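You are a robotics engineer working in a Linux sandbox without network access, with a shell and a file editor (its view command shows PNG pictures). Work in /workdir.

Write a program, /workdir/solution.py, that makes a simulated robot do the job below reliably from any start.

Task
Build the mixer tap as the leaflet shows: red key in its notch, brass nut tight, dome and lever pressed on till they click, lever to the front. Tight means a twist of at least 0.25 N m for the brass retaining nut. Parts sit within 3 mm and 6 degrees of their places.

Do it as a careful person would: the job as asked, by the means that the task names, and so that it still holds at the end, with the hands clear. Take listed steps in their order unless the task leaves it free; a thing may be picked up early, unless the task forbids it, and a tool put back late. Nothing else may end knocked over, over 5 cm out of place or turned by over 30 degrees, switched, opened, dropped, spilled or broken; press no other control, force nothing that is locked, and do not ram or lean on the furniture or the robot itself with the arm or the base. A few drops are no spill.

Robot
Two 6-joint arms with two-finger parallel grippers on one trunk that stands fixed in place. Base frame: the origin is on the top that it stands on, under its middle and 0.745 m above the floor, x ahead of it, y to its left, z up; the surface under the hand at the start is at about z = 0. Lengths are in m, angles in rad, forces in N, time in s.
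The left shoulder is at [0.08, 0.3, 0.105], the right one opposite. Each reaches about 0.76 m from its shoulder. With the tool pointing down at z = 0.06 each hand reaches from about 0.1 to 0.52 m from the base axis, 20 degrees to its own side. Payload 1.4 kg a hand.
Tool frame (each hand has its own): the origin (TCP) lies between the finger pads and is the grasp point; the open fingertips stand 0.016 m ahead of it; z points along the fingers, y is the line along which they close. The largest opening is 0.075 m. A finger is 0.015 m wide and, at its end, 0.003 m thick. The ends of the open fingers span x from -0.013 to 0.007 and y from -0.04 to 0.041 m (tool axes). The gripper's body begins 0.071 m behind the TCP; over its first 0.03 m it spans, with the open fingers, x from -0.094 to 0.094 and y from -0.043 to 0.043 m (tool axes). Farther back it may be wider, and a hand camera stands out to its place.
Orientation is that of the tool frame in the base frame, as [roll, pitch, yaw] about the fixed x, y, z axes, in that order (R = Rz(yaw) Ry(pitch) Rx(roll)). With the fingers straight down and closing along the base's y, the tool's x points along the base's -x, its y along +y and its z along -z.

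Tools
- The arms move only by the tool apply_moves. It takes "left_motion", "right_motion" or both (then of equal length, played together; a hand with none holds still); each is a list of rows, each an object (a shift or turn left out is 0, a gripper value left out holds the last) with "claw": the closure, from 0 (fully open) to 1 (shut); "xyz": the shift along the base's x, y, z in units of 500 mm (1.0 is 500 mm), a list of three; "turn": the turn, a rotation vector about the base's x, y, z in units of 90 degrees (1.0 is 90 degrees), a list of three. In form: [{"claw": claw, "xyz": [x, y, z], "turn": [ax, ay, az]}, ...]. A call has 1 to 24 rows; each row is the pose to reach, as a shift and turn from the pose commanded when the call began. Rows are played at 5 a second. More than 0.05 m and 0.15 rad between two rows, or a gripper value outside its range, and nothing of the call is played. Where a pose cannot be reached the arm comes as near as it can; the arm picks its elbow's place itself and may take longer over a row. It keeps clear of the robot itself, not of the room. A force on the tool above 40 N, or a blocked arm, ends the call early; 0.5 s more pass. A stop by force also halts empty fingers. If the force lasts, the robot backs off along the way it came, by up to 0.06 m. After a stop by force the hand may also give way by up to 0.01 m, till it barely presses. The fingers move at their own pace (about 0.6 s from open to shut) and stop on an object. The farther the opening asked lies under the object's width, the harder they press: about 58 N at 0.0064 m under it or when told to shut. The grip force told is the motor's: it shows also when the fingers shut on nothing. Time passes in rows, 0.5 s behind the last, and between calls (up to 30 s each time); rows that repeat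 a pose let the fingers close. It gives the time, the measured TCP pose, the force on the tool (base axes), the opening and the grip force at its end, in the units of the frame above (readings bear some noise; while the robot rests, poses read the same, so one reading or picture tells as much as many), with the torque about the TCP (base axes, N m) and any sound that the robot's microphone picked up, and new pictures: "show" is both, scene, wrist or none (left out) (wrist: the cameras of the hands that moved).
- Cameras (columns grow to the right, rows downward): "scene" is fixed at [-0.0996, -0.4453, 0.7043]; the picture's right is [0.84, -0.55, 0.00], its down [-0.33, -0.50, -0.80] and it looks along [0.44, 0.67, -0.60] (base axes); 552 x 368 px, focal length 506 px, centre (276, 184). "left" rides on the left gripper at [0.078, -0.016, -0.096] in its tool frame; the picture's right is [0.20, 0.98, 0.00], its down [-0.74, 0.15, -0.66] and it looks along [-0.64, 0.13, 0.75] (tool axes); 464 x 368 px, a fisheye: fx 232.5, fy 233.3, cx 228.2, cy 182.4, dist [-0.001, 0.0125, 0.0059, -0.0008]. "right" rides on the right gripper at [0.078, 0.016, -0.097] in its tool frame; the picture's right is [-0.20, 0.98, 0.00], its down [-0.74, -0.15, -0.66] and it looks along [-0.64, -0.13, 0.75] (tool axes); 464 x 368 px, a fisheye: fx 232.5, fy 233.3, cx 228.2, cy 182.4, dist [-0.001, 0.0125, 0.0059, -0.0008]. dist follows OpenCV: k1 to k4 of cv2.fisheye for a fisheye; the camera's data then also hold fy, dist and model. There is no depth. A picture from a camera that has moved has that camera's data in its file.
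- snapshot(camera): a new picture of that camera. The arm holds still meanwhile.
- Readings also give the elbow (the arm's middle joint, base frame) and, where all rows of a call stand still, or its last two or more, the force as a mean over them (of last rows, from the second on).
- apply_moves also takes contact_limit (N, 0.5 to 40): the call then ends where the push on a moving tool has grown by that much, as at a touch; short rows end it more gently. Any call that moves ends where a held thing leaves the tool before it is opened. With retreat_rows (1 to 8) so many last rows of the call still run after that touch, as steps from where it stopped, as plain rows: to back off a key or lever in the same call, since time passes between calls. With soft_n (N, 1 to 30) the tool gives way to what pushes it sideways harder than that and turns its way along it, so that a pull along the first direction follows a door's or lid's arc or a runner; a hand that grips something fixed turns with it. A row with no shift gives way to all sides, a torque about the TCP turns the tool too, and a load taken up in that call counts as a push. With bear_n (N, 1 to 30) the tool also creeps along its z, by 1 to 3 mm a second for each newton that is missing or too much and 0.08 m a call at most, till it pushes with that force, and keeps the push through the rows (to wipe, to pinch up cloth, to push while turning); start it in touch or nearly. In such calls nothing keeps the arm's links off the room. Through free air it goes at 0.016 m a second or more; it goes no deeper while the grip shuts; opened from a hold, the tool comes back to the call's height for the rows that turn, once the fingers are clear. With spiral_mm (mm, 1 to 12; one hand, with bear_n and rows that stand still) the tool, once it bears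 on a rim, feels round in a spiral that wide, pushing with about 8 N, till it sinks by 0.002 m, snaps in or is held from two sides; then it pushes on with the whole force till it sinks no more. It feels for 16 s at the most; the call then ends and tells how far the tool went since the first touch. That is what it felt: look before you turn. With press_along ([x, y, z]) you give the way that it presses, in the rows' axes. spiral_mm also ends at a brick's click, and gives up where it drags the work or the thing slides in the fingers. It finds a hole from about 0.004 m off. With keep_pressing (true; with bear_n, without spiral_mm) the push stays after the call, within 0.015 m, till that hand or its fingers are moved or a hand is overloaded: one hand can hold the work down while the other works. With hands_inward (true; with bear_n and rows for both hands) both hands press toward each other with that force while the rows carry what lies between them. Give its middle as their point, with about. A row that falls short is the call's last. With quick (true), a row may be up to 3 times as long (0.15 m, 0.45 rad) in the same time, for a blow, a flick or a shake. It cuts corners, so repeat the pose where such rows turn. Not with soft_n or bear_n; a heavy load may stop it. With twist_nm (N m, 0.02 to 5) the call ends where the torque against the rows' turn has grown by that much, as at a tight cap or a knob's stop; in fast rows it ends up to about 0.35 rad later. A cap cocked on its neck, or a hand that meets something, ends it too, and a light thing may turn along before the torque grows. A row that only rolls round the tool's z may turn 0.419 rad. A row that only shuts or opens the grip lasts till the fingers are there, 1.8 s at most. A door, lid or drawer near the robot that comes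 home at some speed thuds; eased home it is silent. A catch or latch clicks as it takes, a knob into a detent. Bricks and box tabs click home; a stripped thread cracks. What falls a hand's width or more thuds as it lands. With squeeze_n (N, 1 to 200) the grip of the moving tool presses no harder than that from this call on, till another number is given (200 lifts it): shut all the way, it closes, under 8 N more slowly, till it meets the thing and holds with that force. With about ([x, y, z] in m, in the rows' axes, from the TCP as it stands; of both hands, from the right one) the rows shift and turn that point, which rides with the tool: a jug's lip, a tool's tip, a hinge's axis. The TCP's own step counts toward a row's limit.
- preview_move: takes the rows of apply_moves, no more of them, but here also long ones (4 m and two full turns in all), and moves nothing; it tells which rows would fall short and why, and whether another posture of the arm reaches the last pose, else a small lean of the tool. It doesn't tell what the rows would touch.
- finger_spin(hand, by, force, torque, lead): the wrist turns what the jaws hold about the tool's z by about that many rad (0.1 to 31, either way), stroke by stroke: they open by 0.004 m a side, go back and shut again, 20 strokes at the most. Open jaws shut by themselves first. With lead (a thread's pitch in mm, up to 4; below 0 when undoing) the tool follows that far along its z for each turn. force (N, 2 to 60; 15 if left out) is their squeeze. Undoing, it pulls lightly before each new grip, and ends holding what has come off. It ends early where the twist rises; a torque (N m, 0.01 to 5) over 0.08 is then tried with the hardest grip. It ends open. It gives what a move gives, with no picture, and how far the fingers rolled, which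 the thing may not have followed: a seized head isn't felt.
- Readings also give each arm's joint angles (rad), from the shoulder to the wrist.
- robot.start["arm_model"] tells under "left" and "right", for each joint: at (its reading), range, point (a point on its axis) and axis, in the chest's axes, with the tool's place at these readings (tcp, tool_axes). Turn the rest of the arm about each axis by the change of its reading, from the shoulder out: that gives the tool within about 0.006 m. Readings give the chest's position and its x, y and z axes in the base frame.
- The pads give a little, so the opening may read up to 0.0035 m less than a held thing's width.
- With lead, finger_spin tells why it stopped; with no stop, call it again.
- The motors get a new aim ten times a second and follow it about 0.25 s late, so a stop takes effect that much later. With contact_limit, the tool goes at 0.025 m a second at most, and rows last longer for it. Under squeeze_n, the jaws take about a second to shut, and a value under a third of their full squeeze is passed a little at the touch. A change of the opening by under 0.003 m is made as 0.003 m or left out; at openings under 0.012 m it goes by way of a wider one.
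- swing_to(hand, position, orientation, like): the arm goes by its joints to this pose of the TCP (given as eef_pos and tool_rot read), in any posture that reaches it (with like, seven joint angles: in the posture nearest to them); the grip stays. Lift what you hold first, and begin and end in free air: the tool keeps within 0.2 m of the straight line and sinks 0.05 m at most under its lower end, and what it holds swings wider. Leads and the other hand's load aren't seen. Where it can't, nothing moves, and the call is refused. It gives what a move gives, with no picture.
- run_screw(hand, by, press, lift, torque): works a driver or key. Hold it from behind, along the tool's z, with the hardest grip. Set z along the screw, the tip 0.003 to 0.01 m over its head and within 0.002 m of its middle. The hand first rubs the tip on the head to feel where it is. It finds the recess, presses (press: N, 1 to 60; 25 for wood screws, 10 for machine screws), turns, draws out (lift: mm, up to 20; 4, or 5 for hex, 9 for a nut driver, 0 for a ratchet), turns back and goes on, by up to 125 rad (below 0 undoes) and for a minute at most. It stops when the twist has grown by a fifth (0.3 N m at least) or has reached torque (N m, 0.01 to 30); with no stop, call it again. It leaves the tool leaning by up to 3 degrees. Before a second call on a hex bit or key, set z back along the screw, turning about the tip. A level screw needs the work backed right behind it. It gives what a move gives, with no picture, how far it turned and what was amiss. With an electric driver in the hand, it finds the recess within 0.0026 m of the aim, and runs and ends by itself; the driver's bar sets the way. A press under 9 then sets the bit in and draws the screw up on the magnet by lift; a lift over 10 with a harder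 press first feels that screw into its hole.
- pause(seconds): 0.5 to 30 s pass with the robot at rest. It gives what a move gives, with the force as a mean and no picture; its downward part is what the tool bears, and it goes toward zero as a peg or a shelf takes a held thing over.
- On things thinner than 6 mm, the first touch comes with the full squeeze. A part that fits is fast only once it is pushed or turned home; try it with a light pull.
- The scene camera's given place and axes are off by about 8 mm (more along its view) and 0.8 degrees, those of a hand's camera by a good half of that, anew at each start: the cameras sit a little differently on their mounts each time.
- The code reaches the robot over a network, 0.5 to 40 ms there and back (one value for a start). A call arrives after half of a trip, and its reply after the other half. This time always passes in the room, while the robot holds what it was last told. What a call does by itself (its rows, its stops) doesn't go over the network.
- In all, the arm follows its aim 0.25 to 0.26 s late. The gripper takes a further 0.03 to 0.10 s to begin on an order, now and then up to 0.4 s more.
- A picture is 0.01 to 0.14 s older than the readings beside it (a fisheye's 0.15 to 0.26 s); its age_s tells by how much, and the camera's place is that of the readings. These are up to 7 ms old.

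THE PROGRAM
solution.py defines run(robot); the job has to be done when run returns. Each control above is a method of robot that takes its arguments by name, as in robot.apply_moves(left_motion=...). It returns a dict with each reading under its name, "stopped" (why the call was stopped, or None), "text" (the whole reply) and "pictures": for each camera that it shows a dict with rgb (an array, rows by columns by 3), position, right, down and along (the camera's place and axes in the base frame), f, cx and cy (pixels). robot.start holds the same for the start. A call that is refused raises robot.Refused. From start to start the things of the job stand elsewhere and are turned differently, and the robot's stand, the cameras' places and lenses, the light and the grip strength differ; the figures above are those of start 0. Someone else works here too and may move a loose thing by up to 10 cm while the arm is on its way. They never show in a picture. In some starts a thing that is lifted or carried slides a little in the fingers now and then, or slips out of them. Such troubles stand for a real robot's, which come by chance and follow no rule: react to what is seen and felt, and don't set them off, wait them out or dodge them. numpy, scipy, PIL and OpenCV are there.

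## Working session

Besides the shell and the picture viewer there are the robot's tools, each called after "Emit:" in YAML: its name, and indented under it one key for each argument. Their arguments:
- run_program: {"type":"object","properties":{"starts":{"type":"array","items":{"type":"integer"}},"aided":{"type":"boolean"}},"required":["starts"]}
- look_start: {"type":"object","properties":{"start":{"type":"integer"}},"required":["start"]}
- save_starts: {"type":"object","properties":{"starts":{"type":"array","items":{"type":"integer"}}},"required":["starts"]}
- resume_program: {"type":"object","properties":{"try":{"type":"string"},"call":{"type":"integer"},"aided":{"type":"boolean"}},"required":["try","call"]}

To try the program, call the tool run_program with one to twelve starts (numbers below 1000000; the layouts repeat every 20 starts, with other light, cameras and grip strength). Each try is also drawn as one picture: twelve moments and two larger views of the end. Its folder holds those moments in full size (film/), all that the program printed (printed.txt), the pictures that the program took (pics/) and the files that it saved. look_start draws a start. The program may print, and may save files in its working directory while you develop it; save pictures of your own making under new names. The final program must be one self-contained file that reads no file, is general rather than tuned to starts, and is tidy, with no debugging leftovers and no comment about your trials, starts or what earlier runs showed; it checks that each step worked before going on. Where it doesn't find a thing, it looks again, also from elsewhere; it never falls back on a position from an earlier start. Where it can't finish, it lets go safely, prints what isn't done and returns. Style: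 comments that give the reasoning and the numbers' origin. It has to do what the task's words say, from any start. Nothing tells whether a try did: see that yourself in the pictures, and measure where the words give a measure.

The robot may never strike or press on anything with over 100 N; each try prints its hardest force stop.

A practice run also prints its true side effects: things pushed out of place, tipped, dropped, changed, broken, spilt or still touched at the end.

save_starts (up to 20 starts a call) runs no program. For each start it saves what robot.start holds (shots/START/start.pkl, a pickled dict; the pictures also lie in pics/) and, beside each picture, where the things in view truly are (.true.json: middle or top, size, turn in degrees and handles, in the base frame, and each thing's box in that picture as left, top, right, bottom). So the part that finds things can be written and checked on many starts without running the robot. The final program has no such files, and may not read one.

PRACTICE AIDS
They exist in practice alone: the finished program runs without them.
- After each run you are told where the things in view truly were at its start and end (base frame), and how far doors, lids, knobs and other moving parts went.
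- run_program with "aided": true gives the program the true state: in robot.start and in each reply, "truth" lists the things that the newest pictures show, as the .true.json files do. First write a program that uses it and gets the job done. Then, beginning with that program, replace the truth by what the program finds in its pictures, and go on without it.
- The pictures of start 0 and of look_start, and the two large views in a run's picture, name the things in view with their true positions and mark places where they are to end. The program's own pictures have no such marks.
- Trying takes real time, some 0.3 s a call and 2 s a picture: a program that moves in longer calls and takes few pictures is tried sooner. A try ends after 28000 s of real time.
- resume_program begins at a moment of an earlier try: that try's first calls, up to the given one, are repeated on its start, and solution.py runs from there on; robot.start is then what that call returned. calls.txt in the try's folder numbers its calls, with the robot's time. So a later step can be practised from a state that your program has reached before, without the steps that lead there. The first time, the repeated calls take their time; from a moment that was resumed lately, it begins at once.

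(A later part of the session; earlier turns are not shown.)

```bash
cd /workdir; cat src/80_steps.py
```

```text
# ---------------------------------------------------------------- a part in the hand

STEP = 3 * MM       # of a descent; two steps that make no way load the soft arm with about 3 N


class Grip:
    """A part in a hand, by its usual place or by its waist; held is its pose in the tool's axes."""

    def __init__(self, rig, hand, part, held, by_waist=False):
        self.rig, self.hand, self.part, self.held, self.by_waist = rig, hand, part, held, by_waist
        self.axis, self.width = (part.waist, part.waist_width) if by_waist else (shift(), part.width)
        self.known = True       # whether the last look bore out that pose
        self.setbacks = 0
        self.origin = None      # the tool's pose when the jaws shut

    def pose(self):
        return self.rig.tool(self.hand) @ self.held

    def height(self, base):
        return (inverse(base) @ self.pose())[2, 3]

    def tool_for(self, pose):
        return pose @ inverse(self.held)

    def raised(self, pose, height):
        """The tool's pose at a height over its grip on the part in this pose."""
        return self.tool_for(shift(z=height) @ pose if self.by_waist else pose @ shift(z=height))

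    def holds(self):
        return self.rig.holds(self.hand, self.width)

    def heading(self):
        """The way the fingers point about the axis of the place that they hold."""
        own = self.held @ self.axis
        return np.arctan2(-own[1, 0], own[1, 1])

    def square(self):
        """Allow for the jaws, which centre and square the part as they shut."""
        own = self.held @ self.axis
        self.held = moved(own, np.r_[0, -own[1, 3], 0, np.cross(own[:3, 2], unit(own[:3, 2] * [1, 0, 1]))]) @ inverse(self.axis)
        if self.part is CARTRIDGE and not self.by_waist:
            self.held = self.held @ turn(2, wrap(4 * self.heading()) / 4)

    def see(self, view, hiding=()):
        """Measure how the part lies in the fingers. True if it has slid or pivoted markedly since the last look."""
        part, before = self.part, self.held
        if not self.holds():
            raise Setback("the %s is not between the fingers" % part.name)
        # The pads fix it across the jaws. It can slide between them, and pivot about the line through them.
        # Only the spout is heavy enough to turn in other ways, and long enough for one view to show that.
        pivot = self.axis @ shift(z=carry(inverse(before @ self.axis), PAD)[2]) @ turn(2, self.heading())
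        roll, spin = {SPOUT: (1, 2), LEVER: (0.4, 0.4)}.get(part, (0.3, 0))
        doubt = [1.5 * MM, 0.3 * MM, 1.5 * MM, roll * DEG, 5 * DEG, spin * DEG * (1 + self.by_waist)]

        def fit(guess):
            return fit_shape([view], part.shape, guess, doubt, hiding, lambda view: view.tool, pivot)

        held, support = fit(before)
        if support < 0.5:
            # Among so many guesses one fits by chance, so it must fit clearly better to be believed.
            slipped = max(map(fit, self.slips()), key=support_of)
            held, support = slipped if slipped[1] > max(support + 0.12, PLAIN + 0.03) else (held, support)
        trace("held", gap(before @ pivot, held @ pivot), support)
        self.known = support > SEEN
        if not self.known:
            raise Setback("the %s has slipped in the fingers" % part.name)
        self.held, change = held, gap(before @ pivot, held @ pivot)
        return length(change[:3]) > 3 * MM or length(change[3:]) > 3.5 * DEG

    def slips(self):
        """Poses that the part may have slipped to: pivoted about the pads, and lower."""
        pivots = shift(*PAD) @ turn(1, np.arange(-40, 41, 10) * DEG) @ shift(*-PAD)
        lower = pose_of(np.outer([0, -7 * MM], self.rig.tool(self.hand)[2, :3]))
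        return (lower @ pivots[:, None] @ self.held).reshape(-1, 4, 4)

    def lower(self, base, until):
        """Go down a pose's z axis to a height. False if the part comes to rest before."""
        stalls = 0
        while self.height(base) > until:
            before = self.height(base)
            self.rig.glide(self.hand, self.tool_for(base @ shift(z=before - STEP)))
            stalls = stalls + 1 if before - self.height(base) < STEP / 4 else 0
            trace("lower", gap(np.eye(4), inverse(base) @ self.pose()), self.rig.force(self.hand))
            if stalls == 2:
                return False
        return True

    def centred(self, base, play=0.0):
        """The base, shifted sideways till it lies within some play of the part."""
        off = (inverse(base) @ self.pose())[:2, 3]
        return base @ shift(*off * max(0, 1 - play / (length(off) + 1e-9)))

    def feel_about(self, base):
        """Dab the part on the edge that it hangs on, at the likeliest spots first. True when it drops in.

        Sliding it would not do: the arm is too soft to overcome the friction.
        """
        ledge = self.height(base)
        spots = np.stack(np.meshgrid(*[np.arange(-5, 5.1, 0.25) * MM] * 2), -1).reshape(-1, 2)
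        # The camera judges worst along its line of sight.
        chance = np.exp(-0.5 * ((spots @ turn(2, self.heading())[:2, :2] / [2 * MM, 1.2 * MM]) ** 2).sum(1))
        for _ in range(40):
            here = (inverse(base) @ self.pose())[:3, 3]
            chance *= 1 - 0.7 * np.exp(-0.5 * (length(spots - here[:2]) / (0.7 * MM)) ** 2)
            spot = np.r_[spots[chance.argmax()], here[2]]
            # The lift also takes up what the command lies below the part.
            way = np.array([here, spot, spot, spot, spot]) + np.outer([3, 3, 3, 1.2, 0], STEP * UP)
            self.rig.follow(self.hand, self.tool_for(base @ pose_of(way)))
            trace("dab", gap(np.eye(4), inverse(base) @ self.pose()), self.rig.force(self.hand), spot[:2] / MM)
            if self.height(base) < ledge - 2 * MM:
                return True
        return False

    def slide_in(self, base, tap):
        """Lower the part till it is past every edge of the tap; returns where its way turned out to be."""
        for _ in range(7):
            if self.lower(base, self.part.snug):
                return base
            if self.see(self.rig.look(self.hand), [tap]):
                raise Setback("the %s has slipped in the fingers on its way down" % self.part.name)
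            if not self.feel_about(base):
                break
            base = self.centred(base)
        raise Setback("the %s hangs on an edge, %.0f mm over its seat"
                      % (self.part.name, (self.height(base) - self.part.seat) / MM))

    def press(self, base, most):
        """Push with a growing force till the part clicks, or goes no farther under the most force (N)."""
        rig, snaps, force, stalls, step = self.rig, self.rig.snaps, 0.0, 0, MM
        # The pads slide at about 25 N, so the hand may go on when the part does not.
        while stalls < 3 and rig.snaps <= snaps and self.height(base) > self.part.seat - 5 * MM:
            before = self.height(base)
            goal = self.centred(base, MM) @ shift(z=before - step)
            # At about 30 N the command is so far ahead that the robot takes the arm for blocked.
            free = rig.bear(self.hand, self.tool_for(goal), self.pose()[:3, 3], force=-force * base[:3, 2])
            trace("press", gap(np.eye(4), inverse(base) @ self.pose()), rig.force(self.hand), force)
            if not free:
                break
            if rig.force(self.hand) @ base[:3, 2] >= most or force >= most:
                stalls, step = stalls + (before - self.height(base) < MM), 0
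            elif before - self.height(base) < MM:
                force, step = force + 2.5, MM
            else:
                step = 2 * MM
        rig.ease(self.hand)
```

```bash
cd /workdir; sed -n 1,330p src/90_job.py
```

```text
# ---------------------------------------------------------------- the job

PITCH = 1.5 * MM    # of the nut's thread, which takes four turns
THREAD_START = -4 * MM
TIGHT = 0.55        # N m as read: the 0.25 asked for, the wrist's friction, and a margin
SWIVELS = np.array([90, 50, 25]) * DEG
STRAIGHT = 1.8 * DEG    # at the spout's middle that is 2.5 mm


class Job:
    """The steps of the leaflet, each checked before the next."""

    def __init__(self, robot):
        self.rig, self.bench, self.grip = Rig(robot), Bench(), None
        self.done = []          # the parts that are home and fast
        self.stuck = None       # a part that would not go home, and has to come off again
        self.turned = 0.0       # how far the nut has gone along its thread
        self.retrying = False   # whether the step at hand has had a setback

    # ------------------------------------------------------------ finding things

    def begin(self):
        """Look round, learn the arms' and cameras' errors from these pictures, and find everything."""
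        rig = self.rig
        views = survey(rig, rig.hands, UNKNOWN)
        views += [rig.view_of(hand, rig.robot.start) for hand in rig.hands]
        for hand in rig.hands:
            hand.find_mount([view for view in views if view.hand is hand])
        calibrate(rig.hands, views)
        self.locate(views)
        self.bench.first_views, self.bench.first_places = views, self.bench.others(None)

    def free_hands(self):
        return [hand for hand in self.rig.hands if self.grip is None or self.grip.hand is not hand]

    def obstacles(self):
        """What a free hand has to keep clear of."""
        if self.bench.tap is None:
            return UNKNOWN
        return self.bench.things() + ([] if self.grip is None else [(self.grip.part.shape, self.grip.pose())])

    def look_at(self, point, views, closely=False):
        """Add a picture of a point from a new side to the views. False if there is none to be had."""
        things, within = (self.obstacles(), 0.25) if closely else (self.obstacles() + UNKNOWN, 0.42)
        view = look_from_elsewhere(self.rig, self.free_hands(), point, views, things, within)
        views += [view] * (view is not None)
        return view is not None

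    def locate(self, views):
        """Find the board, the tap and every part that is not done with."""
        bench = self.bench
        self.locate_tap(views)
        # One hand's camera does not show the whole board.
        parts = [part for part in PARTS if part not in self.done and self.grip is None]
        last = {part: bench.forget(part) for part in parts}
        try:
            # What is plainly still in its place comes first, so that nothing else is taken for it.
            unmoved = [part for part in parts if last[part] is not None and Search(bench, views, part).verify(last[part])[0] > PLAIN]
            for part in sorted(parts, key=lambda part: part not in unmoved):
                bench.lost.add(part)
                self.find(part, views, last[part])
        finally:
            # The hands keep clear of where a lost part was last, but do not reach for it there.
            bench.loose.update({part: last[part] for part in parts
                                if last[part] is not None and part not in bench.loose and part not in bench.fitted})
        # Which way up a dropped part lies shows only from close by.
        for part in parts:
            if part in bench.dropped - bench.lost and part in bench.loose:
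                pose = bench.loose[part]
                for _ in range(3):
                    self.look_at((pose @ part.middle)[:3, 3], views, closely=True)
                self.find(part, views, pose if bench.over_tap(pose) else None)

    def locate_tap(self, views):
        bench = self.bench
        best = (None, 0.0) if bench.tap is None else fit_tap(bench, views, bench.tap)
        for _ in range(4):
            if best[1] < PLAIN:
                # Only a clearly better fit shows that the slab has moved.
                found = find_tap(bench, views)
                best = found if found[1] > best[1] + 0.03 else best
            trace("tap", best[0] is not None and gap(np.eye(4), best[0]), best[1])
            point = np.array([0.33, 0, RIM_Z]) if best[0] is None else best[0][:3, 3]
            if best[1] > PLAIN or not self.look_at(point - 0.05 * UP, views):
                break
        if best[1] < SEEN:
            raise Setback("the tap is nowhere to be seen")
        if self.grip is None:
            bench.board = find_plate(views, BOARD[0], BOARD_Z, np.arange(-10, 10.1, 0.5) * DEG)
        bench.tap = best[0]

    def find(self, part, views, last):
        """Search for a part. Where the views leave a doubt about it, or about the cartridge's key, more are taken."""
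        for looks_left in range(4, -1, -1):
            support, pose = Search(self.bench, views, part).best(last)
            red = 1.0
            if part is CARTRIDGE and support > SEEN:
                red, pose = key_direction(views, pose)
                # A fallen one may lie on its key, which does not matter till it stands again.
                red += lean_of(pose) > FALLEN
            trace("find " + part.name, gap(np.eye(4), pose), support, red)
            # Without a lead, any place within reach is worth a look.
            point = (pose @ part.middle)[:3, 3] if support > SEEN else self.rig.rng.uniform((0.2, -0.45, 0), (0.45, 0.45, 0))
            if support > PLAIN and red > 0.35 or not looks_left or not self.look_at(point, views):
                break
        if support > SEEN and red > 0.1:
            self.bench.note(part, pose)
            self.bench.lost.discard(part)

    # ------------------------------------------------------------ measuring from close by

    def see_loose(self, part, views, doubt):
        bench, guess, pivot = self.bench, self.bench.loose[part], shift()
        tilt = 1.5 * DEG * (part in (SPOUT, CARTRIDGE) or lean_of(guess) > DEG)
        doubts = [doubt, doubt, 0.7 * doubt, tilt, tilt, 2.5 * DEG * part.keyed]
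        if part in bench.dropped and lean_of(guess) > DEG:
            doubts, pivot = part.tumbled_doubt(doubt, 3 * DEG), part.middle
        pose, support = fit_shape(views, part.shape, guess, doubts, [(bench.tap_shape(part), bench.tap)], pivot=pivot)
        trace("see " + part.name, gap(guess, pose), support)
        if support < SEEN:
            raise Setback("the %s is not where it was" % part.name)
        bench.loose[part] = pose

    def see_tap(self, view, doubt, hiding=(), but=None):
        bench = self.bench
        pose, support = fit_shape([view], bench.tap_shape(but), bench.tap, [doubt] * 3 + [0.3 * DEG, 0.3 * DEG, 0.5 * DEG], hiding)
        trace("see tap", gap(bench.tap, pose), support)
        # Chrome parts on it hardly show, so less will do once it has been found anew.
        if support < (SEEN if self.retrying else PLAIN):
            raise Setback("the tap is not where it was")
        bench.tap = pose

    def see_on_tap(self, part, view, guess, tilt):
        """A part's pose on the tap near a guess, and how much of it shows there."""
        bench = self.bench
        pose, support = fit_shape([view], part.shape, bench.tap @ guess, [0.5 * MM, 0.5 * MM, 3 * MM, tilt, tilt, 5 * DEG * part.keyed],
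                                  [(bench.tap_shape(part), bench.tap)])
        return inverse(bench.tap) @ pose, support

    def inspect(self, part, hand):
        """Measure how a part sits on the tap, from a hand that is over it. Returns its height there."""
        bench, view = self.bench, self.rig.look(hand)
        expected = bench.fitted[part]
        self.see_tap(view, 2 * MM, [(part.shape, bench.tap @ expected)], but=part)
        pose, support = self.see_on_tap(part, view, expected, 0.7 * DEG)
        # Round parts have edges in common at any height, so every other height is tried as well.
        heights = np.arange(part.seat, part.entry + 3 * MM, 6 * MM) - expected[2, 3]
        other = max((self.see_on_tap(part, view, shift(z=height) @ expected, 2.5 * DEG) for height in heights), key=support_of)
        trace("on tap " + part.name, gap(np.eye(4), pose), support, gap(np.eye(4), other[0]), other[1])
        if other[1] > support + 0.08 and abs(other[0][2, 3] - pose[2, 3]) > 2 * MM:
            pose, support = other
        if support > SEEN:
            bench.note(part, bench.tap @ pose)
        if support < SEEN or part not in bench.fitted:
            raise Setback("the %s does not sit as it should" % part.name)
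        return pose[2, 3]

    # ------------------------------------------------------------ carrying

    def go_to(self, hand, tool):
        """Take a hand and its load to a pose, with the other hand out of the way."""
        retire(self.rig, self.rig.other(hand), self.obstacles())
        load = None if self.grip is None else load_of(self.grip.part, self.grip.held)
        self.rig.travel(hand, hand.joints_to_reach(tool), self.bench.things(), load)

    def check_grip(self, view, goal, lift):
        """Look at the part in the hand. If it has slipped, the hand must still be able to lower it to its goal."""
        grip = self.grip
        if grip.see(view) and np.isinf(reach_costs(grip.hand, goal, inverse(grip.held)[None], lift, grip.width + GAPE,
                                                   self.bench.things(grip.part))[0]):
            raise Setback("the %s has slipped too far in the fingers" % grip.part.name)

    def close_on(self, grip):
        """Bring the open jaws down on a loose part, as it shows on the way, and shut them. Returns its pose."""
        rig, loose, hand, part = self.rig, self.bench.loose, grip.hand, grip.part
        views = []
        for doubt, height in ((4 * MM, 0.4 * LIFT), (2 * MM, 0), (1.5 * MM, 0)):
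            views.append(rig.look(hand))
            self.see_loose(part, views[-2:], doubt)
            rig.settle(hand, grip.raised(loose[part], height), within=1.2 * MM)
        grip.origin = rig.tool(hand)
        grip.held = inverse(grip.origin) @ loose[part]
        self.shut_on(hand, part, grip.width)
        grip.square()
        self.grip = grip
        return loose.pop(part)

    def shut_on(self, hand, part, width, squeeze=200):
        """Shut the jaws on a part. If they meet something else, it may be anywhere."""
        opening = self.rig.jaws(hand, 0, squeeze)
        if not self.rig.holds(hand, width):
            self.bench.dropped.add(part)
            raise Setback("the jaws shut to %.0f mm on the %s" % (opening / MM, part.name))

    def take(self, part, move, by_waist=False):
        rig, bench, hand = self.rig, self.bench, move.hand
        grip, lift = Grip(rig, hand, part, inverse(move.grasp), by_waist), lift_for(bench, part)
        if by_waist:
            bench.dropped.add(part)
        rig.jaws(hand, grip.width + GAPE)
        self.go_to(hand, grip.raised(bench.loose[part], LIFT))
        pose = self.close_on(grip)
        if not by_waist:
            bench.dropped.discard(part)
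        rig.glide(hand, grip.raised(pose, lift), step=0.008 if bench.over_tap(pose) else 0.025)
        grip.see(rig.look(hand))

    def hand_over(self):
        """Hold a part out by its waist for the other hand to take, unless this hand can as well stand it upright."""
        rig, bench, first = self.rig, self.bench, self.grip
        part = first.part
        alone, move = (way(rig.hands, bench, part, first.hand, inverse(first.held)) for way in (resting_place, meeting))
        trace("meet", move.cost, alone.cost)
        if alone.cost <= move.cost:
            return
        self.go_to(first.hand, first.tool_for(move.place))
        if first.see(rig.look(first.hand)) and np.isinf(sharing_costs(part, inverse(first.held), move.grasp[None])[0]):
            raise Setback("the %s has slipped too far in the fingers" % part.name)
        second = Grip(rig, move.hand, part, inverse(move.grasp))
        ready = second.raised(first.pose(), LIFT)
        rig.jaws(second.hand, part.gape)
        rig.travel(second.hand, second.hand.joints_to_reach(ready), self.obstacles())
        bench.loose[part] = first.pose()
        try:
            self.close_on(second)
        finally:
            # Whichever hand is not to keep it opens and backs off.
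            bench.loose.pop(part, None)
            empty, back = (second, ready) if self.grip is first else (first, rig.tool(first.hand) @ shift(z=-LIFT))
            rig.jaws(empty.hand, empty.width + GAPE)
            rig.glide(empty.hand, back, step=0.012)
            rig.travel(empty.hand, postures(empty.hand)[0], self.obstacles())
        second.see(rig.look(second.hand))

    def let_go(self, rise_by):
        """Open the jaws and draw the hand straight off."""
        grip, self.grip = self.grip, None
        self.rig.jaws(grip.hand, grip.width + GAPE)
        rise(self.rig, grip.hand, rise_by)

    def set_down(self, later=None):
        """Put the part in the hand on the spare place that suits its next move, on the bench as it will be later.

        A fallen one that the hand cannot stand upright goes back to where it lay.
        """
        rig, bench, grip = self.rig, self.bench, self.grip
        place = resting_place(rig.hands, later or bench, grip.part, grip.hand, inverse(grip.held)).place
        if grip.by_waist and (place is None or not grip.known):
            self.go_to(grip.hand, shift(z=LIFT) @ grip.origin)
            rig.glide(grip.hand, shift(z=2 * MM) @ grip.origin, step=0.008)
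            bench.loose[grip.part] = grip.pose()
        elif place is None:
            raise Setback("there is no place to put the %s down" % grip.part.name)
        else:
            self.go_to(grip.hand, grip.raised(place, LIFT))
            if grip.known:
                self.check_grip(rig.look(grip.hand), place, LIFT)
            rig.settle(grip.hand, grip.raised(place, 0.01), within=1.5 * MM)
            grip.lower(place, -0.012)
            rig.ease(grip.hand)
            bench.loose[grip.part] = grip.centred(place)
        if not grip.known:
            bench.dropped.add(grip.part)
        self.let_go(LIFT)

    def put_on(self, yaw):
        """Bring the part in the hand over the tap, slide it on and press it."""
        rig, bench, grip = self.rig, self.bench, self.grip
        part, hand = grip.part, grip.hand

        def over(height):
            return grip.tool_for(bench.tap @ turn(2, yaw) @ shift(z=part.entry + height))

        self.go_to(hand, over(HOVER))
        for doubt, height in ((3 * MM, 0.012), (1.5 * MM, 0.005), (MM, 0.005)):
            view = rig.look(hand)
            self.check_grip(view, bench.tap @ turn(2, yaw) @ shift(z=part.seat), part.entry - part.seat + HOVER)
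            self.see_tap(view, doubt, [(part.shape, grip.pose())])
            rig.settle(hand, over(height))
        rig.snaps -= max(self.spare_snaps(), 0)
        base = grip.slide_in(bench.tap @ turn(2, yaw), (bench.tap_shape(), bench.tap))
        mark("in", self, base)
        grip.press(base, part.push)
        height = max(grip.height(base), part.seat)
        if height > part.caught + 3 * MM and self.spare_snaps() < 1:
            raise Setback("the %s sticks, %.0f mm over its seat" % (part.name, (height - part.seat) / MM))
        bench.fitted[part] = seat_of(part, yaw) if part is SPOUT else shift(z=height)
        self.let_go(part.entry + HOVER - height)
        self.inspect(part, hand)

    # ------------------------------------------------------------ working on the tap

    def best_reach(self, costs_of):
        """The hand and the index at which costs_of(hand) is least."""
        costs = np.array([costs_of(hand) for hand in self.rig.hands])
        side, *index = np.unravel_index(costs.argmin(), costs.shape)
        if not np.isfinite(costs.min()):
            raise Setback("no hand can get at the tap")
        return (self.rig.hands[side], *index)

    def press_from_above(self, part):
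        """Press a part home with the fingertips, which cannot slide off as the pads may."""
        rig, bench = self.rig, self.bench
        opening, height = part.crown
        tools, now = fingers_at(height, HEADINGS, LEANS), bench.fitted[part]
        # The fingertips are meant to touch, so the part counts as lower than it is.
        things = bench.fixtures() + [(placed(part.shape, shift(z=-0.006) @ now), bench.tap)]
        hand, k = self.best_reach(lambda hand: lean_costs() + reach_costs(hand, bench.tap @ now, tools, 0.035, opening, things))
        rig.jaws(hand, opening)
        grip = Grip(rig, hand, part, inverse(tools[k]))
        self.go_to(hand, bench.tap @ now @ shift(z=0.035) @ tools[k])
        for doubt, lift in ((3 * MM, 0.024), (1.5 * MM, 0.008)):
            self.see_tap(rig.look(hand), doubt)
            rig.settle(hand, bench.tap @ shift(z=now[2, 3] + lift) @ tools[k])
        grip.lower(bench.tap, part.seat - 0.003)
        grip.press(bench.tap, 33)
        rise(rig, hand, 0.035)
        rig.jaws(hand, part.gape)
        return self.inspect(part, hand)

    def screw_down(self):
        """Run the nut down in strokes of the whole hand about the tap's axis, and tighten it."""
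        rig, bench = self.rig, self.bench

        def stroke_costs(hand):
            """The cost per turn of strokes, by lean, first heading and number of headings."""
            costs = own_costs(NUT) + reach_costs(hand, bench.tap @ shift(z=NUT.seat), grasps(NUT), 0.04, NUT.gape, bench.things())
            costs = costs.reshape(-1, len(COMPASS))
```

```bash
cd /workdir; sed -n 330,650p src/90_job.py
```

```text
            costs = costs.reshape(-1, len(COMPASS))
            worst = np.maximum.accumulate([np.roll(costs, k, 1) for k in range(25)])
            return np.moveaxis((worst + 3) / np.maximum(np.arange(25) - 4, 1e-3)[:, None, None], 0, -1)

        hand, lean, first, count = self.best_reach(stroke_costs)
        lean, first, span = LEANS[lean * len(COMPASS)], COMPASS[first], COMPASS[count]
        trace("strokes", hand.side, np.degrees([lean, span]))

        def tool(angle, lift=0.0):
            """The tool at the nut, so far into a stroke."""
            height = np.clip(THREAD_START - PITCH * self.turned / (2 * np.pi), NUT.seat, THREAD_START)
            return bench.tap @ fingers_at(height + NUT.tip + lift, first - angle, lean)

        def angle_now():
            now = inverse(bench.tap) @ rig.tool(hand)
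            return wrap(first - span / 2 - np.arctan2(-now[0, 1], now[1, 1])) + span / 2

        def swing(angle, lift=0.0, **options):
            angles = np.linspace(angle_now(), angle, int(abs(angle - angle_now()) / 0.13) + 2)[1:]
            return rig.follow(hand, tool(angles, lift), **options)

        def grip_at(angle):
            rig.jaws(hand, NUT.gape)
            swing(angle)
            rig.settle(hand, tool(angle), within=1.5 * MM)
            # With this squeeze the pads slip at about 0.6 N m, which spares the thread.
            self.shut_on(hand, NUT, NUT.width, squeeze=45)

        def tighten():
            """Twist harder and harder. True once the nut stands up to it."""
            start, felt = angle_now(), [0.0]
            while len(felt) < 14 and angle_now() - start < 25 * DEG and felt[-1] < TIGHT:
                rig.bear(hand, tool(angle_now() + DEG), bench.tap[:3, 3], torque=-min(0.15 * len(felt), TIGHT) * UP)
                rig.move(hand, [{}] * 3)
                felt.append(rig.torque(hand)[2])
            trace("twist", np.round(felt, 2), np.degrees(angle_now() - start))
            self.turned += angle_now() - start
            rig.ease(hand)
            return np.sort(felt)[-2:].mean() > TIGHT - 0.1 or max(felt) >= TIGHT

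        rig.jaws(hand, NUT.gape)
        self.go_to(hand, tool(span / 2, 0.04))
        for doubt, lift in ((3 * MM, 0.015), (1.5 * MM, 0)):
            self.see_tap(rig.look(hand), doubt)
            rig.settle(hand, tool(span / 2, lift), within=1.5 * MM)
        tight, most = False, self.turned + 6 * 2 * np.pi
        while not tight and self.turned < most:
            grip_at(0)
            try:
                free = swing(span, -MM, twist_nm=0.3)
            finally:
                self.turned += angle_now()
            trace("stroke", np.degrees(self.turned), rig.force(hand), rig.torque(hand))
            if not free or self.turned > 4.3 * 2 * np.pi:
                grip_at(span / 3)
                tight = tighten()
        # Tight long before the thread's end means that it is cocked: back it off again.
        cocked = tight and self.turned < 3 * 2 * np.pi
        while cocked and self.turned > -span / 2:
            grip_at(span)
            swing(0)
            self.turned -= span
        rig.jaws(hand, NUT.gape)
        swing(span / 2)
        rise(rig, hand, 0.04)
        if cocked or not tight:
            self.turned, self.stuck = 0.0, NUT
            raise Setback("the nut binds on its thread" if cocked else "the nut turns without getting tight")
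        bench.fitted[NUT] = seat_of(NUT)
        if self.inspect(NUT, hand) > NUT.seat + 3 * MM:
            raise Setback("the nut is tight, but not down")

    def swivel(self, goal=0.0, within=0.6 * STRAIGHT):
        """Measure the spout's yaw from above its tube, and lead it round to the goal unless it is within so much of it."""
        rig, bench = self.rig, self.bench
        for _ in range(6):
            yaw = yaw_of(bench.fitted[SPOUT])
            # Shorter ways cost more, but may be easier to reach.
            ends = yaw + np.clip(wrap(goal - yaw), -SWIVELS, SWIVELS)
            hand, way, k = self.best_reach(lambda hand: [
                swivel_costs(hand, bench, np.linspace(yaw, end, 4)) + 4 * abs(wrap(goal - end)) for end in ends])
            end = ends[way]

            def tool(angle, lift=0.0):
                return bench.tap @ shift(z=SPOUT.seat + lift) @ turn(2, angle) @ tube_grasps()[0][k]

            rig.jaws(hand, TUBE_GAPE)
            self.go_to(hand, tool(yaw, LIFT))
            yaw = self.spout_yaw(hand)
            if abs(wrap(goal - yaw)) > within:
                rig.glide(hand, tool(yaw, LIFT / 2))
                rig.settle(hand, tool(yaw), within=2 * MM)
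                # A light grip centres the tube and lets it slide.
                rig.jaws(hand, 0, squeeze=8)
                rig.follow(hand, tool(yaw + np.linspace(0, wrap(end - yaw), int(abs(wrap(end - yaw)) / 0.06) + 2)[1:]))
                rig.settle(hand, tool(end), within=MM)
                bench.fitted[SPOUT] = seat_of(SPOUT, end)
                rig.jaws(hand, TUBE_GAPE)
                rise(rig, hand, LIFT)
                yaw = self.spout_yaw(hand)
            if abs(wrap(goal - yaw)) <= max(within, STRAIGHT):
                return
        raise Setback("the spout does not stay where it is turned to")

    def spout_yaw(self, hand):
        """Measure the fitted spout's yaw; it may have swung far from where it was."""
        bench, view = self.bench, self.rig.look(hand)
        self.see_tap(view, 2 * MM, [(SPOUT.shape, bench.tap @ bench.fitted[SPOUT])], but=SPOUT)
        pose, support = fit_spout(bench, [view])
        trace("spout yaw", np.degrees(yaw_of(pose)), support)
        if support < SEEN:
            raise Setback("the spout does not show where it was")
        bench.fitted[SPOUT] = pose
        return yaw_of(pose)

    # ------------------------------------------------------------ the leaflet's steps

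    def make_room(self):
        """Move aside the parts that could hardly be taken once the spout's tube hangs over them."""
        hands, bench = self.rig.hands, self.bench
        later = bench.with_spout(0.0)
        for part in PARTS[1:]:
            if self.grip is None and part not in bench.lost:
                picks = pick_costs(hands, bench, part)
                if pick_costs(hands, later, part).min() > picks.min() + 4:
                    move = relay(hands, later, part, best_few(hands, grasps(part), picks))
                    trace("plan", part.name, "aside", move.cost)
                    if move.hand is not None:
                        self.take(part, move)
            if self.grip is not None:
                self.set_down(later)

    def clear_way_to(self, part):
        """Swivel the spout aside if a part that is wanted has got under its tube all the same."""
        bench, now = self.bench, yaw_of(self.bench.fitted[SPOUT])
        turns = np.array([0, -40, 40, -80, 80]) * DEG
        costs = [access_cost(self.rig.hands, bench.with_spout(now + angle), part) for angle in turns]
        best = np.argmin(costs + (turns != 0) * (8 + np.abs(turns) + swivel_room(bench, now, now + turns)))
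        if best:
            self.swivel(now + turns[best])

    def pick_up(self, part, detour):
        """Take a loose part. True if that is with the grasp that is to put it on the tap."""
        hands, bench = self.rig.hands, self.bench
        if part in bench.lost:
            raise Setback("the %s cannot be made out" % part.name)
        if part is not SPOUT:
            self.clear_way_to(part)
        fallen = has_fallen(hands, bench, part)
        move = plan_rescue(hands, bench, part) if fallen else plan(hands, bench, part, detour)
        trace("plan", part.name, move.hand.side, move.cost, np.degrees(np.arccos(-move.grasp[2, 2])), move.place is None, fallen)
        self.take(part, move, by_waist=fallen)
        return move.place is None

    def fetch(self, part):
        """Get a part into a hand that can put it on the tap. Returns its yaw there."""
        bench = self.bench
        for detour in (4, 8, 30, 30, 30):
            direct = self.grip is not None or self.pick_up(part, detour)
            # After two setbacks with one grip, a fresh one is taken.
            sound = self.grip.known and self.grip.setbacks < 2
            if sound and self.grip.by_waist:
                mark("waist", self)
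                self.hand_over()
            elif sound and direct and part not in bench.dropped:
                costs, yaws = fitting_costs(self.grip.hand, bench, part, turn(2, COMPASS) @ inverse(self.grip.held))
                if np.isfinite(costs[0]):
                    return yaws[0]
            self.set_down()
            if part in bench.dropped:
                self.look_again()
        raise Setback("no hand can bring the %s to the tap" % part.name)

    def spare_snaps(self):
        """Snaps heard beyond one each for dome and lever once these are done: negative if one has popped loose."""
        return self.rig.snaps - len({DOME, LEVER}.intersection(self.done))

    def keep_snapped(self):
        """Press the uppermost part again if a knock has popped it loose."""
        if self.spare_snaps() < 0:
            self.press_from_above(self.done[-1])
        if self.spare_snaps() < 0:
            raise Setback("the dome or the lever has popped loose")

    def make_fast(self, part):
        """Get a part that is on the tap home. The spout's own weight does that."""
        if part is NUT:
            return self.screw_down()
        if part is CARTRIDGE:
            home = part.seat + 2.5 * MM
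            fast = self.bench.fitted[part][2, 3] < home or self.press_from_above(part) < home
        elif part is not SPOUT and self.spare_snaps() < 1:
            self.press_from_above(part)
            fast = self.spare_snaps() > 0
        else:
            fast = True
        if not fast:
            self.stuck = part
            raise Setback("the %s does not go home" % part.name)

    def fit(self, part):
        """Get a part from where it is onto its seat, and make it fast."""
        bench = self.bench
        if part in self.done:
            return
        if self.stuck is part and part in bench.fitted:
            bench.loose[part] = bench.forget(part)
        if part not in bench.fitted:
            yaw = self.fetch(part)
            self.stuck = None
            mark("taken", self, yaw)
            self.put_on(yaw)
        self.make_fast(part)
        self.book(part)

    def book(self, part):
        """Count a part as done."""
        if part is not SPOUT:
            self.bench.forget(part)
            self.bench.fitted[part] = seat_of(part)
        self.done.append(part)
        self.grip = self.stuck = None

    def turn_to_front(self, last):
        """Point the spout to the front as far as is due after the last part that was fitted."""
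        # Swivelling under the dome can pop that loose. So the spout is set true
        # before the dome goes on, and at the end only if it has been moved since.
        if last is NUT or last is SPOUT and abs(yaw_of(self.bench.fitted[SPOUT])) > 3 * DEG:
            self.swivel()
        elif last is LEVER:
            self.swivel(within=STRAIGHT)

    def stand_clear(self):
        for hand in self.free_hands():
            retire(self.rig, hand, self.obstacles())

    # ------------------------------------------------------------ after a setback

    def draw_back(self):
        """Take the load off the arms and raise them, with the part if a hand still has it."""
        rig, bench, grip = self.rig, self.bench, self.grip
        on_tap = set(bench.fitted) | ({grip.part} if grip is not None and bench.over_tap(grip.pose()) else set())
        pressed = on_tap.intersection((DOME, LEVER)).difference(self.done)
        # Whatever went wrong after its click, that part is home.
        if pressed and self.spare_snaps() > 0:
            self.book(pressed.pop())
        elif grip is not None and not grip.holds():
            # It is looked for first on the tap if it was over that, else where it was taken from.
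            fall = max(grip.height(bench.tap) - grip.part.entry, 0)
            bench.loose[grip.part] = shift(z=-fall) @ grip.pose() if grip.part in on_tap else grip.origin @ grip.held
            bench.dropped.add(grip.part)
            self.grip = None
        for hand in rig.hands:
            hand.failures.append(rig.tool(hand))
            rig.ease(hand)
            if hand not in self.free_hands():
                above = bench.tap[2, 3] + grip.part.entry + HOVER - grip.pose()[2, 3]
                grip.setbacks += 1
                rise(rig, hand, max(above, 0.005), step=0.006)
            elif rig.tool(hand)[2, 3] < 0.215:
                if rig.opening(hand) > 5 * MM:
                    rig.jaws(hand, rig.opening(hand) + 0.015)
                rise(rig, hand, 0.215 - rig.tool(hand)[2, 3])

    def look_again(self):
        """Find everything anew that is not in a hand."""
        rig, bench = self.rig, self.bench
        if bench.tap is None:
            return self.begin()
        views = [] if self.grip is None else [rig.look(self.grip.hand)]
        views += survey(rig, self.free_hands(), self.obstacles() + UNKNOWN)
        self.locate(views)
        mark("located", self)
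        if SPOUT in self.done:
            pose, support = fit_spout(bench, best_views(views, bench.tap[:3, 3])[:3])
            if support > SEEN:
                bench.fitted[SPOUT] = pose

    def insist(self, step, *what):
        """Do a step, and after a setback look again and try anew."""
        for tries_left in range(TRIES - 1, -1, -1):
            self.retrying = tries_left < TRIES - 1
            try:
                if self.retrying:
                    self.draw_back()
                    self.look_again()
                return step(*what)
            except MISHAPS as why:
                print("Setback: %s" % why)
                trace("setback", why)
                if not tries_left:
                    raise

    def give_up(self):
        """Put down what is held and take the hands away, as far as that can be done."""
        for step in (self.draw_back, lambda: self.grip and self.set_down(), self.stand_clear):
            try:
                step()
            except MISHAPS as why:
                print("While giving up: %s" % why)


TRIES = 8


def run(robot):
    job = Job(robot)
    try:
        job.insist(lambda: job.bench.tap is not None or job.begin())
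        job.insist(job.make_room)
        for part in PARTS:
            job.insist(job.fit, part)
            mark("fitted", job, part)
            job.insist(job.turn_to_front, part)
            job.insist(job.keep_snapped)
        job.insist(job.stand_clear)
        print("The tap is built.")
    except MISHAPS as why:
        job.give_up()
        print("Not done: %s (%s)." % (", ".join(part.name for part in PARTS if part not in job.done) or "the last checks", why))
```

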